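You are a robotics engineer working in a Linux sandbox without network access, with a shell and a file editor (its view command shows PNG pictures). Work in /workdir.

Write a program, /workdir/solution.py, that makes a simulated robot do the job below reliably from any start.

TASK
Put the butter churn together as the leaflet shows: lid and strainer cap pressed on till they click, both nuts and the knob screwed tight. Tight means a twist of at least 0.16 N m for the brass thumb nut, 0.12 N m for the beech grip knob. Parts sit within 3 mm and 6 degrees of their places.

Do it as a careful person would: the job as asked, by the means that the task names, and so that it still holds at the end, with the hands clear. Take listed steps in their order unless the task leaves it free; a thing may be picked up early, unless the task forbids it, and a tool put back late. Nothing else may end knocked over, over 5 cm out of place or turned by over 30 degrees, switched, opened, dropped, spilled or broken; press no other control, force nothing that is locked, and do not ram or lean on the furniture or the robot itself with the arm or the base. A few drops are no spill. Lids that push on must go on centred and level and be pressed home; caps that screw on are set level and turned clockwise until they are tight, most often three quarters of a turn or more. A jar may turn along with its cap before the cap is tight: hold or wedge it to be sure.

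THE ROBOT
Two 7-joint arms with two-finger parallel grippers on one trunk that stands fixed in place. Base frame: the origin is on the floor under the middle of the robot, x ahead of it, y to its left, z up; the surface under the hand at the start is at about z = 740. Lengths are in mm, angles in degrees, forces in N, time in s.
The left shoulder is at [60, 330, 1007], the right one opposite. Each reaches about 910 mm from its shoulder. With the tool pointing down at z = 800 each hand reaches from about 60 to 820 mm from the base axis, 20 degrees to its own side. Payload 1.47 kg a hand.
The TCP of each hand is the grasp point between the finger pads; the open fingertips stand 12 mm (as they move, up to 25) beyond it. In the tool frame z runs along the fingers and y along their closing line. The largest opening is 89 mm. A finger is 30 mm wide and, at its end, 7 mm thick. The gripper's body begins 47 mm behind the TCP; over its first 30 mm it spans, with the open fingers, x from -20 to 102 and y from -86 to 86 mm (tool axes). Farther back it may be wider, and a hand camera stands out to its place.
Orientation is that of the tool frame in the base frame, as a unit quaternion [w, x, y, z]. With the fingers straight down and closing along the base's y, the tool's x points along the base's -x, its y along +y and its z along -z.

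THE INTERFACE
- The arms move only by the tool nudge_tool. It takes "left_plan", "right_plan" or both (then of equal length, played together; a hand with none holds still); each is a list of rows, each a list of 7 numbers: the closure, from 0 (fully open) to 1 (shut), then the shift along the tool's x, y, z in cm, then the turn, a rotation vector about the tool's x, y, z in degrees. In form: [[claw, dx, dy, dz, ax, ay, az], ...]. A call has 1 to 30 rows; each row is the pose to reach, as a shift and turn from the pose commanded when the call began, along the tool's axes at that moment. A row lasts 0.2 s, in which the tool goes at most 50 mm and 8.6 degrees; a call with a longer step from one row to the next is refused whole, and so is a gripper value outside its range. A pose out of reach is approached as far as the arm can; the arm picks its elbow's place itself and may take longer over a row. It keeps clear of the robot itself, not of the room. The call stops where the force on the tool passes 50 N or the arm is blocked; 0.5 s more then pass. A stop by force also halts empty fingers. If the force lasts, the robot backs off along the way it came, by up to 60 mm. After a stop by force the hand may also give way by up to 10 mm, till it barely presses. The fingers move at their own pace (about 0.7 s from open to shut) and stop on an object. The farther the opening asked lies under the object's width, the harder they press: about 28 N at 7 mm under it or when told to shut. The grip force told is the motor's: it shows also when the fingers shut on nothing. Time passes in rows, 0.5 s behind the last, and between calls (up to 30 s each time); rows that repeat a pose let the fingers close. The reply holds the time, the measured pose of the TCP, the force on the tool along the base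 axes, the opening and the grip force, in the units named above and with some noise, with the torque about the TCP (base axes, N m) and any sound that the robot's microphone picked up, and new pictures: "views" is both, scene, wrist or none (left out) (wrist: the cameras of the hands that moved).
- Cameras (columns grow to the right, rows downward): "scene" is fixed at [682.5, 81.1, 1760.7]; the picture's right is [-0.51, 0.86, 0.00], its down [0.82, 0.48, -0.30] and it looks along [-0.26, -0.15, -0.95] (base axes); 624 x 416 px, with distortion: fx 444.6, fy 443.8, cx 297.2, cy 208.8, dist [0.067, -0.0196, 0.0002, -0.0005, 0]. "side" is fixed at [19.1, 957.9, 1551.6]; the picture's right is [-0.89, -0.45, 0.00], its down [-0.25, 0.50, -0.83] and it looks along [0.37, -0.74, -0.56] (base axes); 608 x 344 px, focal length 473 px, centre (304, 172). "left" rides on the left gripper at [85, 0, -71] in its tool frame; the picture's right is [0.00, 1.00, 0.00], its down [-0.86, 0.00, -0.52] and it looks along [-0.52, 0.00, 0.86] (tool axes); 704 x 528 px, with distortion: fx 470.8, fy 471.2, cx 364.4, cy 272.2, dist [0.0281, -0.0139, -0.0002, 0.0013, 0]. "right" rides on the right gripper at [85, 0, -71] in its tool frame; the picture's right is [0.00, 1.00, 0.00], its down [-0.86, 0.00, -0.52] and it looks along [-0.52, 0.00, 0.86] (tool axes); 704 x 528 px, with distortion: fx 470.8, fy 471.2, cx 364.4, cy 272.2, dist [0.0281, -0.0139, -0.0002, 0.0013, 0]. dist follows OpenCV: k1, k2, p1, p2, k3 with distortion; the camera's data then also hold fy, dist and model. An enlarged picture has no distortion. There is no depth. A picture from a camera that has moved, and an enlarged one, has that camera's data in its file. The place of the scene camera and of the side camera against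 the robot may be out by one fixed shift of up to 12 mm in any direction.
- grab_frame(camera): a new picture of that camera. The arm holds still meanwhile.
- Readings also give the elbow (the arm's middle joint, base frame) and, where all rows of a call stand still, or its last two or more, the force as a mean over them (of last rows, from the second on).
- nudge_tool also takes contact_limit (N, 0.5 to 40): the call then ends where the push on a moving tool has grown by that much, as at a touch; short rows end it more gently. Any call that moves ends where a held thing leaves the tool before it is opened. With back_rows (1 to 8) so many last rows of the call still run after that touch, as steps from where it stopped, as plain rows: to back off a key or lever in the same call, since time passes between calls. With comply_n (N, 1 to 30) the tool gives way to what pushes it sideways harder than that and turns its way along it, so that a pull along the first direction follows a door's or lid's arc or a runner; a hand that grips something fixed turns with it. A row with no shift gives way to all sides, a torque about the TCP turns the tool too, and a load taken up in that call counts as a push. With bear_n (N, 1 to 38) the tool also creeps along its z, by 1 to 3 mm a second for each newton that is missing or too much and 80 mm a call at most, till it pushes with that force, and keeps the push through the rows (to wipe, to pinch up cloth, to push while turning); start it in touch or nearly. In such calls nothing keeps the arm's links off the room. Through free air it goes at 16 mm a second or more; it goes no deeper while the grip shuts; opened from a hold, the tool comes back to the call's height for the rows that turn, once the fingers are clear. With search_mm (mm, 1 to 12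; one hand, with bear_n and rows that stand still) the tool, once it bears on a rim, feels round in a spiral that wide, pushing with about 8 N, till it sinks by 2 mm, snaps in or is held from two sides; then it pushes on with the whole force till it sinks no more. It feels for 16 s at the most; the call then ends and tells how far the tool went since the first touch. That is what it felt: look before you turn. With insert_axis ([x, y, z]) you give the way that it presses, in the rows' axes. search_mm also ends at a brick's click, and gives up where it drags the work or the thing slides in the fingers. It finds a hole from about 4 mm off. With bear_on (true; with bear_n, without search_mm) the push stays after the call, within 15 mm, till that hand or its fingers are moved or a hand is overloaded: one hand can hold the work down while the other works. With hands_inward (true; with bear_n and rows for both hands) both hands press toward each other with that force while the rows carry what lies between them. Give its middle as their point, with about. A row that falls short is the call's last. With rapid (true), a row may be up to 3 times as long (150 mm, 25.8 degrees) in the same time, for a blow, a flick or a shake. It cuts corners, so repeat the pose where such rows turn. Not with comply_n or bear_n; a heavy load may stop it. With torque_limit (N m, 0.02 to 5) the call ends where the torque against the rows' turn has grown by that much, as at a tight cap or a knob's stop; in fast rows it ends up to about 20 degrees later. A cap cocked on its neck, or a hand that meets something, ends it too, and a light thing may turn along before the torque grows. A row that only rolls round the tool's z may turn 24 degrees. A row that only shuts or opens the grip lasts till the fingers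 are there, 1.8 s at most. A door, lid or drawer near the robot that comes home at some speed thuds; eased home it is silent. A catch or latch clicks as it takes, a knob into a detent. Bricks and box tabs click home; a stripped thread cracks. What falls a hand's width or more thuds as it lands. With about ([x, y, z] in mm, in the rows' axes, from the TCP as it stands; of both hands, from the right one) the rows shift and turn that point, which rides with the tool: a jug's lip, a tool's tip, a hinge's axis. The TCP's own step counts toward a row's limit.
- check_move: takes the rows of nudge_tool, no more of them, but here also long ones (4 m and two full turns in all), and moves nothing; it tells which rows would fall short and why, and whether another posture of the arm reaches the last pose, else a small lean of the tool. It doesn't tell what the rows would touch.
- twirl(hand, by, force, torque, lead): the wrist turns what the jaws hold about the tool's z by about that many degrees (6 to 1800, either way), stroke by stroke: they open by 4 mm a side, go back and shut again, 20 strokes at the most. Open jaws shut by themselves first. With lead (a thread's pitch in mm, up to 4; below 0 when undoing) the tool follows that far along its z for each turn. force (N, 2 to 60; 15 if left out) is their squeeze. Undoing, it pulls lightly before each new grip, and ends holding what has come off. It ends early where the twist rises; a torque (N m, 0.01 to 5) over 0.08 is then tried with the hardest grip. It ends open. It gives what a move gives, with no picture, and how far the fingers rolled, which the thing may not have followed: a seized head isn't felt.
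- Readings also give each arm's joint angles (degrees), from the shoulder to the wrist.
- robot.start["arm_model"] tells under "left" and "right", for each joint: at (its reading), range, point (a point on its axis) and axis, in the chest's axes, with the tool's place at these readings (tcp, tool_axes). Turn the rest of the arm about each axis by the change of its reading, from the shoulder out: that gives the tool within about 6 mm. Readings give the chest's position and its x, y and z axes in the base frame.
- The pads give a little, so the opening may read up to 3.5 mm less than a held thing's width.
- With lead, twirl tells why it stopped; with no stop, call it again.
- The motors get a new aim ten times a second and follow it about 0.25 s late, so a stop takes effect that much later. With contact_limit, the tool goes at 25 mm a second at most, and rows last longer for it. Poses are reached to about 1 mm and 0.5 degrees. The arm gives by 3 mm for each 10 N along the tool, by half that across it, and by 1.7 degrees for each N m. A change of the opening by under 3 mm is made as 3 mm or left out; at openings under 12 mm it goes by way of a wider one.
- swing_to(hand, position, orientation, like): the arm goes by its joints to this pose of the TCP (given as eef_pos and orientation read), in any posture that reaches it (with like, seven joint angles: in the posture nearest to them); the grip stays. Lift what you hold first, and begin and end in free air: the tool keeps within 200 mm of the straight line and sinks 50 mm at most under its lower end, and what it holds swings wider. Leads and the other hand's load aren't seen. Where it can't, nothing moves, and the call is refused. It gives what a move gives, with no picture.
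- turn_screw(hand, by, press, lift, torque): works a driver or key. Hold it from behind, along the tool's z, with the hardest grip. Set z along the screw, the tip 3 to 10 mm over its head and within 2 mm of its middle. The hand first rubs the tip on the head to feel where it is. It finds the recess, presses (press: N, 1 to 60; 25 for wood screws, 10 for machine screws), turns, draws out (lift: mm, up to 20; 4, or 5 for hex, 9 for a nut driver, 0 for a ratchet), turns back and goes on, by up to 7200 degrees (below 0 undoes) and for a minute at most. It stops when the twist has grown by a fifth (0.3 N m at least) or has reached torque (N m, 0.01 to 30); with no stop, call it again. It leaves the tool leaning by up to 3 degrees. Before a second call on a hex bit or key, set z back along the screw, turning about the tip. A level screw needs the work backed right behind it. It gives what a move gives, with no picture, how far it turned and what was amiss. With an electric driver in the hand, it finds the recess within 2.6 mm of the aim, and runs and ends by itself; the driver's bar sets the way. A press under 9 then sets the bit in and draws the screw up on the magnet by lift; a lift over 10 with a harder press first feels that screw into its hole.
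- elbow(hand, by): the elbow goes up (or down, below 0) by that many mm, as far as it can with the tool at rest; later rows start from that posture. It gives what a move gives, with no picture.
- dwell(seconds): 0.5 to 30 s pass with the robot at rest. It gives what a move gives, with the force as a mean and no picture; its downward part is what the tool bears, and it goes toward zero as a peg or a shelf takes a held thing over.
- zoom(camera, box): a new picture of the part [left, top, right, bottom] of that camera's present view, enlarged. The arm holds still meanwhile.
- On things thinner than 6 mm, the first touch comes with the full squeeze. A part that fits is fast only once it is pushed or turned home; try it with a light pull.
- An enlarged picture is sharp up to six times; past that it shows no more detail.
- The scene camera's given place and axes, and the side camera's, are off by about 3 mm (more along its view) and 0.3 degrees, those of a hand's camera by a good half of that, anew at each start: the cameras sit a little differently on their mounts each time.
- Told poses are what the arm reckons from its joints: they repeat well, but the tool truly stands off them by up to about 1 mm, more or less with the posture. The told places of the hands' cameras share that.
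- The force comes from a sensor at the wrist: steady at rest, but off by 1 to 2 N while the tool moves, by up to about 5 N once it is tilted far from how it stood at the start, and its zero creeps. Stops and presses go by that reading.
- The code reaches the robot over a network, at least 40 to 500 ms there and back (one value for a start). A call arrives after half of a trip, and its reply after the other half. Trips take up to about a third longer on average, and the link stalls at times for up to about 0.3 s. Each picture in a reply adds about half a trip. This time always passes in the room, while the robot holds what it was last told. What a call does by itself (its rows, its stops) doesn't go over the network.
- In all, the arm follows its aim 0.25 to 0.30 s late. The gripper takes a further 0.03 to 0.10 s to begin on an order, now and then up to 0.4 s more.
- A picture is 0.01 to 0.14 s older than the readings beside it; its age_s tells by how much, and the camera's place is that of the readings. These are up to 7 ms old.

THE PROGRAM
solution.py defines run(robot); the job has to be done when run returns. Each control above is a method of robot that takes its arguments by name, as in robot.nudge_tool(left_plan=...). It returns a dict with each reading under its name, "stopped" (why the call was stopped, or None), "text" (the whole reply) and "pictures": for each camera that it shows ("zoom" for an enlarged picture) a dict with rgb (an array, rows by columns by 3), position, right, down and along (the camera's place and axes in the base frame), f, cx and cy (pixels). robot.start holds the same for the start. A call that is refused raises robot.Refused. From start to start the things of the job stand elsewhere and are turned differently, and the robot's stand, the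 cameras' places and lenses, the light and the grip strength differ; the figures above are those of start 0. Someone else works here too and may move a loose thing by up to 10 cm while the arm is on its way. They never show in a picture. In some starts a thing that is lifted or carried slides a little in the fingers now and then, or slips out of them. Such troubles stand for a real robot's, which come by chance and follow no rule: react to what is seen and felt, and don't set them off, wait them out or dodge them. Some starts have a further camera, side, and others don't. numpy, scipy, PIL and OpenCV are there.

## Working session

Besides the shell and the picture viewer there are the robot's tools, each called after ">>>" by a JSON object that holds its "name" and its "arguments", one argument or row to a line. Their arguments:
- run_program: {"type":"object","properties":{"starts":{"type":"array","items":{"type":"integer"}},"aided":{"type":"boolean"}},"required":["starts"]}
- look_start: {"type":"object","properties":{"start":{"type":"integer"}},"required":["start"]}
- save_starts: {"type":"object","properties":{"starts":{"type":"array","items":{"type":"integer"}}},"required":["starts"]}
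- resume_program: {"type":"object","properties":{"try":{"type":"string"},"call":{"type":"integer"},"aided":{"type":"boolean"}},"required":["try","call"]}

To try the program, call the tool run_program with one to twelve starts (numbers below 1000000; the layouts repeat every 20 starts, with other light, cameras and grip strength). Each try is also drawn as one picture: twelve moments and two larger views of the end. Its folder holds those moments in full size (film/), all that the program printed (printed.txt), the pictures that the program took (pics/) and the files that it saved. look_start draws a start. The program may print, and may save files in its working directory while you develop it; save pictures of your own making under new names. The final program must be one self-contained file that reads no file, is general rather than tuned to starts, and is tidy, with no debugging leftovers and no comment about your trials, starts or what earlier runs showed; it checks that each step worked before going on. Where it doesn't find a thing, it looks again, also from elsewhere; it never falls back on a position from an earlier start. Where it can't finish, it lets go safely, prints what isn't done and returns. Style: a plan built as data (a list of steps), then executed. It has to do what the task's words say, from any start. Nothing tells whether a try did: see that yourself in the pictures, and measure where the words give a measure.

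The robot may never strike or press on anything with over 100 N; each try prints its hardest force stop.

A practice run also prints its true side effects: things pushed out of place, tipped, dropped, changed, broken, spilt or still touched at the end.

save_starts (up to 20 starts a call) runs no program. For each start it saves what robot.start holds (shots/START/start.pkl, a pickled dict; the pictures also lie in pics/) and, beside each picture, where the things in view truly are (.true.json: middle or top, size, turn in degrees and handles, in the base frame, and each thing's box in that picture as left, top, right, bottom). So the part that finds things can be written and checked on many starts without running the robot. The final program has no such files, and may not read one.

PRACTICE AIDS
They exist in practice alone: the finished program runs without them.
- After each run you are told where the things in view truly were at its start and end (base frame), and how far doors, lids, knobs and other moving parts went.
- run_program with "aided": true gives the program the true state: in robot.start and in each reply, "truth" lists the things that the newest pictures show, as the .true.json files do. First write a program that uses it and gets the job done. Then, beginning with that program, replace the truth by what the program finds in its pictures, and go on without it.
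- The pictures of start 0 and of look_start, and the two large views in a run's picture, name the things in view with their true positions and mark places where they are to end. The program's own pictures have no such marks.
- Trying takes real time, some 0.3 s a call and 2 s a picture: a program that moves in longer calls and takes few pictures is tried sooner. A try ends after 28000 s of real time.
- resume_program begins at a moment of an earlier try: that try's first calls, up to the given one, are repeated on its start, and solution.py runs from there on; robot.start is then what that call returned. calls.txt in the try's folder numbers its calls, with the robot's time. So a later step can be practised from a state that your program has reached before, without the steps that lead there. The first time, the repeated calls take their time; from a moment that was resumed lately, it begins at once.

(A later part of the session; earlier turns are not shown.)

>>> {"name": "run_program", "arguments": {
  "starts": [237,238,239,240,241,242]
}}

```text
start 237: the program ran to its end; ended at 1067 s after 526 calls; force stops 0; side effects: none; picture: runs/079_start237/film.png
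truly, at the start (base frame, mm): glass churn jar middle [486.0, 7.0, 811.0], turned -78.0 degrees; beech dasher middle [425.0, 166.0, 828.0], turned -49.0 degrees; brass washer middle [502.0, -362.0, 755.0], turned -55.0 degrees; brass pinion middle [337.0, -48.0, 748.0], turned -96.0 degrees; crank wheel middle [634.0, -108.0, 795.0], turned -105.0 degrees; red bearing bar middle [508.0, -167.0, 749.0], turned 36.0 degrees; red churn lid middle [606.0, 162.0, 786.0], turned -83.0 degrees; brass thumb nut middle [440.0, -149.0, 748.0], turned -77.0 degrees; brass thumb nut middle [637.0, -232.0, 748.0], turned -83.0 degrees; white strainer cap middle [352.0, 255.0, 748.0], turned -120.0 degrees; beech grip knob middle [576.0, 315.0, 768.0], turned -82.0 degrees; dasher block middle [425.0, 166.0, 753.0], turned -69.0 degrees; washer rest middle [502.0, -362.0, 747.0], turned -55.0 degrees
truly, at the end (base frame, mm): glass churn jar middle [485.0, 7.0, 811.0], turned -77.0 degrees; beech dasher middle [485.0, 7.0, 830.0], turned -1.0 degrees; brass washer middle [485.0, 7.0, 892.0], turned 11.0 degrees; brass pinion middle [485.0, 7.0, 901.0], turned -91.0 degrees; crank wheel middle [483.0, -60.0, 925.0], turned 0.0 degrees; red bearing bar middle [483.0, -46.0, 951.0], turned 88.0 degrees; red churn lid middle [485.0, 2.0, 917.0], turned -91.0 degrees; brass thumb nut middle [508.0, -46.0, 960.0], turned 35.0 degrees; brass thumb nut middle [460.0, -45.0, 960.0], turned -151.0 degrees; white strainer cap middle [450.0, 22.0, 895.0], turned 31.0 degrees; beech grip knob middle [498.0, 41.0, 914.0], turned 40.0 degrees; washer rest middle [502.0, -361.0, 747.0], turned -55.0 degrees; dasher block middle [425.0, 166.0, 753.0], turned -69.0 degrees
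The first nut is tight at 0.27 N m.
The second nut is tight at 0.25 N m.
The knob is tight at 0.20 N m.
The churn is put together.

start 238: the program ran to its end; ended at 1148 s after 582 calls; force stops 0; side effects: none; picture: runs/079_start238/film.png
truly, at the start (base frame, mm): glass churn jar middle [516.0, 3.0, 811.0], turned -110.0 degrees; beech dasher middle [376.0, 170.0, 828.0], turned -91.0 degrees; brass washer middle [673.0, -317.0, 755.0], turned -118.0 degrees; brass pinion middle [336.0, -38.0, 748.0], turned -85.0 degrees; crank wheel middle [625.0, -166.0, 795.0], turned -126.0 degrees; red bearing bar middle [348.0, -218.0, 749.0], turned -9.0 degrees; red churn lid middle [609.0, 218.0, 786.0], turned -80.0 degrees; brass thumb nut middle [452.0, -283.0, 748.0], turned -81.0 degrees; brass thumb nut middle [493.0, -268.0, 748.0], turned -95.0 degrees; white strainer cap middle [567.0, 323.0, 748.0], turned -107.0 degrees; beech grip knob middle [439.0, 378.0, 768.0], turned -80.0 degrees; dasher block middle [376.0, 170.0, 753.0], turned -111.0 degrees
truly, at the end (base frame, mm): glass churn jar middle [515.0, 3.0, 811.0], turned -111.0 degrees; beech dasher middle [515.0, 4.0, 830.0], turned -92.0 degrees; brass washer middle [516.0, 4.0, 892.0], turned -16.0 degrees; brass pinion middle [515.0, 4.0, 901.0], turned -2.0 degrees; crank wheel middle [516.0, -64.0, 925.0], turned 1.0 degrees; red bearing bar middle [516.0, -49.0, 951.0], turned -91.0 degrees; red churn lid middle [515.0, -1.0, 917.0], turned -89.0 degrees; brass thumb nut middle [540.0, -49.0, 960.0], turned -113.0 degrees; brass thumb nut middle [492.0, -50.0, 960.0], turned -131.0 degrees; white strainer cap middle [480.0, 17.0, 895.0], turned -40.0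 degrees; beech grip knob middle [527.0, 38.0, 914.0], turned 45.0 degrees; dasher block middle [376.0, 170.0, 753.0], turned -111.0 degrees; washer rest middle [673.0, -317.0, 747.0], turned -118.0 degrees
The first nut is tight at 0.24 N m.
The second nut is tight at 0.23 N m.
Trouble: the strainer cap cannot be made out in the fingers.
The knob is tight at 0.20 N m.
The churn is put together.

start 239: the program ran to its end; ended at 1181 s after 532 calls; force stops 0; side effects: none; picture: runs/079_start239/film.png
truly, at the start (base frame, mm): glass churn jar middle [487.0, 5.0, 811.0], turned -114.0 degrees; beech dasher middle [433.0, 225.0, 828.0], turned -59.0 degrees; brass washer middle [635.0, -294.0, 755.0], turned -105.0 degrees; brass pinion middle [353.0, -55.0, 748.0], turned -97.0 degrees; crank wheel middle [641.0, -104.0, 795.0], turned -61.0 degrees; red bearing bar middle [353.0, -235.0, 749.0], turned -5.0 degrees; red churn lid middle [632.0, 222.0, 786.0], turned -90.0 degrees; brass thumb nut middle [467.0, -193.0, 748.0], turned -104.0 degrees; brass thumb nut middle [517.0, -288.0, 748.0], turned -76.0 degrees; white strainer cap middle [510.0, 321.0, 748.0], turned -54.0 degrees; beech grip knob middle [607.0, 332.0, 768.0], turned -66.0 degrees; dasher block middle [433.0, 225.0, 753.0], turned -79.0 degrees; washer rest middle [635.0, -294.0, 747.0], turned -105.0 degrees
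truly, at the end (base frame, mm): glass churn jar middle [486.0, 5.0, 811.0], turned -113.0 degrees; beech dasher middle [486.0, 5.0, 830.0], turned -1.0 degrees; brass washer middle [486.0, 5.0, 892.0], turned -20.0 degrees; brass pinion middle [486.0, 5.0, 901.0], turned 179.0 degrees; crank wheel middle [484.0, -62.0, 925.0], turned 175.0 degrees; red bearing bar middle [485.0, -48.0, 951.0], turned -91.0 degrees; red churn lid middle [486.0, 0.0, 917.0], turned -91.0 degrees; brass thumb nut middle [461.0, -47.0, 960.0], turned -21.0 degrees; brass thumb nut middle [509.0, -48.0, 960.0], turned -116.0 degrees; white strainer cap middle [451.0, 20.0, 895.0], turned 81.0 degrees; beech grip knob middle [499.0, 39.0, 914.0], turned 50.0 degrees; dasher block middle [433.0, 225.0, 753.0], turned -79.0 degrees; washer rest middle [635.0, -294.0, 747.0], turned -105.0 degrees
The first nut is tight at 0.26 N m.
The second nut is tight at 0.27 N m.
The knob is tight at 0.30 N m.
The churn is put together.

start 240: the program ran to its end; ended at 3796 s after 1650 calls; force stops 0; side effects: none; picture: runs/079_start240/film.png
truly, at the start (base frame, mm): glass churn jar middle [532.0, 14.0, 811.0], turned -103.0 degrees; beech dasher middle [439.0, 204.0, 828.0], turned -76.0 degrees; brass washer middle [582.0, -298.0, 755.0], turned -59.0 degrees; brass pinion middle [453.0, -189.0, 748.0], turned -87.0 degrees; crank wheel middle [615.0, -184.0, 795.0], turned -106.0 degrees; red bearing bar middle [382.0, -248.0, 749.0], turned 28.0 degrees; red churn lid middle [594.0, 211.0, 786.0], turned -90.0 degrees; brass thumb nut middle [522.0, -236.0, 748.0], turned -106.0 degrees; brass thumb nut middle [462.0, -284.0, 748.0], turned -97.0 degrees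; white strainer cap middle [469.0, 339.0, 748.0], turned -98.0 degrees; beech grip knob middle [574.0, 337.0, 768.0], turned -126.0 degrees; dasher block middle [439.0, 204.0, 753.0], turned -96.0 degrees; washer rest middle [582.0, -298.0, 747.0], turned -59.0 degrees; leaflet middle [798.0, -20.0, 873.0], turned -91.0 degrees
truly, at the end (base frame, mm): glass churn jar middle [533.0, 14.0, 811.0], turned -103.0 degrees; beech dasher middle [533.0, 14.0, 830.0], turned -88.0 degrees; brass pinion middle [534.0, 14.0, 901.0], turned 3.0 degrees; crank wheel middle [536.0, -54.0, 925.0], turned 4.0 degrees; red bearing bar middle [536.0, -39.0, 951.0], turned -87.0 degrees; red churn lid middle [533.0, 9.0, 917.0], turned -87.0 degrees; brass thumb nut middle [599.0, -131.0, 751.0], turned -154.0 degrees; brass thumb nut middle [462.0, -284.0, 748.0], turned -97.0 degrees; white strainer cap middle [469.0, 339.0, 748.0], turned -98.0 degrees; beech grip knob middle [574.0, 337.0, 768.0], turned -126.0 degrees; dasher block middle [439.0, 204.0, 753.0], turned -96.0 degrees; washer rest middle [582.0, -298.0, 747.0], turned -59.0 degrees
Trouble: the bearing bar slipped out of the fingers.
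Trouble: the first nut slipped out of the fingers.
Trouble: the first nut cannot be made out from above.
Trouble: the first nut cannot be made out from above.
Trouble: the first nut cannot be made out from above.
Trouble: the first nut cannot be made out from above.
Trouble: the first nut cannot be made out from above.
Trouble: the first nut cannot be made out from above.
Trouble: the first nut cannot be made out from above.
Trouble: the first nut cannot be made out from above.
Trouble: the first nut cannot be made out from above.
Not done: put on: first nut.
Not done: screw tight: first nut.
Not done: put on: second nut.
Not done: screw tight: second nut.
Not done: put on: strainer cap.
Not done: press home: strainer cap.
Not done: put on: knob.
Not done: screw tight: knob.

start 241: the program ran to its end; ended at 1110 s after 593 calls; force stops 0; side effects: none; picture: runs/079_start241/film.png
truly, at the start (base frame, mm): glass churn jar middle [523.0, 17.0, 811.0], turned -96.0 degrees; beech dasher middle [462.0, 158.0, 828.0], turned -48.0 degrees; brass washer middle [533.0, -271.0, 755.0], turned -84.0 degrees; brass pinion middle [439.0, -171.0, 748.0], turned -114.0 degrees; crank wheel middle [526.0, -146.0, 795.0], turned -94.0 degrees; red bearing bar middle [376.0, -124.0, 749.0], turned 33.0 degrees; red churn lid middle [628.0, 283.0, 786.0], turned -89.0 degrees; brass thumb nut middle [586.0, -245.0, 748.0], turned -108.0 degrees; brass thumb nut middle [526.0, -330.0, 748.0], turned -101.0 degrees; white strainer cap middle [378.0, 260.0, 748.0], turned -63.0 degrees; beech grip knob middle [510.0, 333.0, 768.0], turned -97.0 degrees; dasher block middle [462.0, 158.0, 753.0], turned -68.0 degrees; washer rest middle [533.0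, -271.0, 747.0], turned -84.0 degrees; leaflet middle [765.0, -37.0, 873.0], turned -91.0 degrees
truly, at the end (base frame, mm): glass churn jar middle [523.0, 17.0, 811.0], turned -97.0 degrees; beech dasher middle [523.0, 17.0, 830.0], turned 2.0 degrees; brass washer middle [523.0, 17.0, 892.0], turned 2.0 degrees; brass pinion middle [524.0, 17.0, 901.0], turned -178.0 degrees; crank wheel middle [525.0, -50.0, 925.0], turned 103.0 degrees; red bearing bar middle [525.0, -36.0, 951.0], turned 92.0 degrees; red churn lid middle [523.0, 13.0, 917.0], turned -89.0 degrees; brass thumb nut middle [500.0, -36.0, 960.0], turned 66.0 degrees; brass thumb nut middle [548.0, -35.0, 960.0], turned 162.0 degrees; white strainer cap middle [488.0, 31.0, 895.0], turned 70.0 degrees; beech grip knob middle [534.0, 52.0, 914.0], turned 30.0 degrees; washer rest middle [533.0, -271.0, 747.0], turned -84.0 degrees; dasher block middle [462.0, 159.0, 753.0], turned -68.0 degrees
The first nut is tight at 0.26 N m.
The second nut is tight at 0.24 N m.
The knob is tight at 0.21 N m.
The churn is put together.

start 242: the program ran to its end; ended at 1170 s after 596 calls; force stops 0; side effects: none; picture: runs/079_start242/film.png
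truly, at the start (base frame, mm): glass churn jar middle [510.0, 39.0, 811.0], turned -95.0 degrees; beech dasher middle [493.0, 227.0, 828.0], turned -95.0 degrees; brass washer middle [694.0, -306.0, 755.0], turned -68.0 degrees; brass pinion middle [479.0, -148.0, 748.0], turned -83.0 degrees; crank wheel middle [610.0, -161.0, 795.0], turned -94.0 degrees; red bearing bar middle [382.0, -207.0, 749.0], turned 14.0 degrees; red churn lid middle [628.0, 244.0, 786.0], turned -91.0 degrees; brass thumb nut middle [450.0, -292.0, 748.0], turned -107.0 degrees; brass thumb nut middle [474.0, -342.0, 748.0], turned -61.0 degrees; white strainer cap middle [559.0, 362.0, 748.0], turned -72.0 degrees; beech grip knob middle [387.0, 365.0, 768.0], turned -94.0 degrees; dasher block middle [493.0, 227.0, 753.0], turned -115.0 degrees
truly, at the end (base frame, mm): glass churn jar middle [511.0, 41.0, 811.0], turned -97.0 degrees; beech dasher middle [511.0, 41.0, 830.0], turned -90.0 degrees; brass washer middle [511.0, 41.0, 892.0], turned 166.0 degrees; brass pinion middle [512.0, 41.0, 901.0], turned 90.0 degrees; crank wheel middle [512.0, -26.0, 925.0], turned 10.0 degrees; red bearing bar middle [512.0, -12.0, 951.0], turned -90.0 degrees; red churn lid middle [511.0, 36.0, 917.0], turned -89.0 degrees; brass thumb nut middle [488.0, -12.0, 960.0], turned -83.0 degrees; brass thumb nut middle [536.0, -12.0, 960.0], turned -101.0 degrees; white strainer cap middle [476.0, 55.0, 895.0], turned 62.0 degrees; beech grip knob middle [523.0, 75.0, 914.0], turned 31.0 degrees; dasher block middle [493.0, 226.0, 753.0], turned -115.0 degrees
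Trouble: the pinion slipped out of the fingers.
The first nut is tight at 0.24 N m.
The second nut is tight at 0.22 N m.
The knob is tight at 0.21 N m.
The churn is put together.
```

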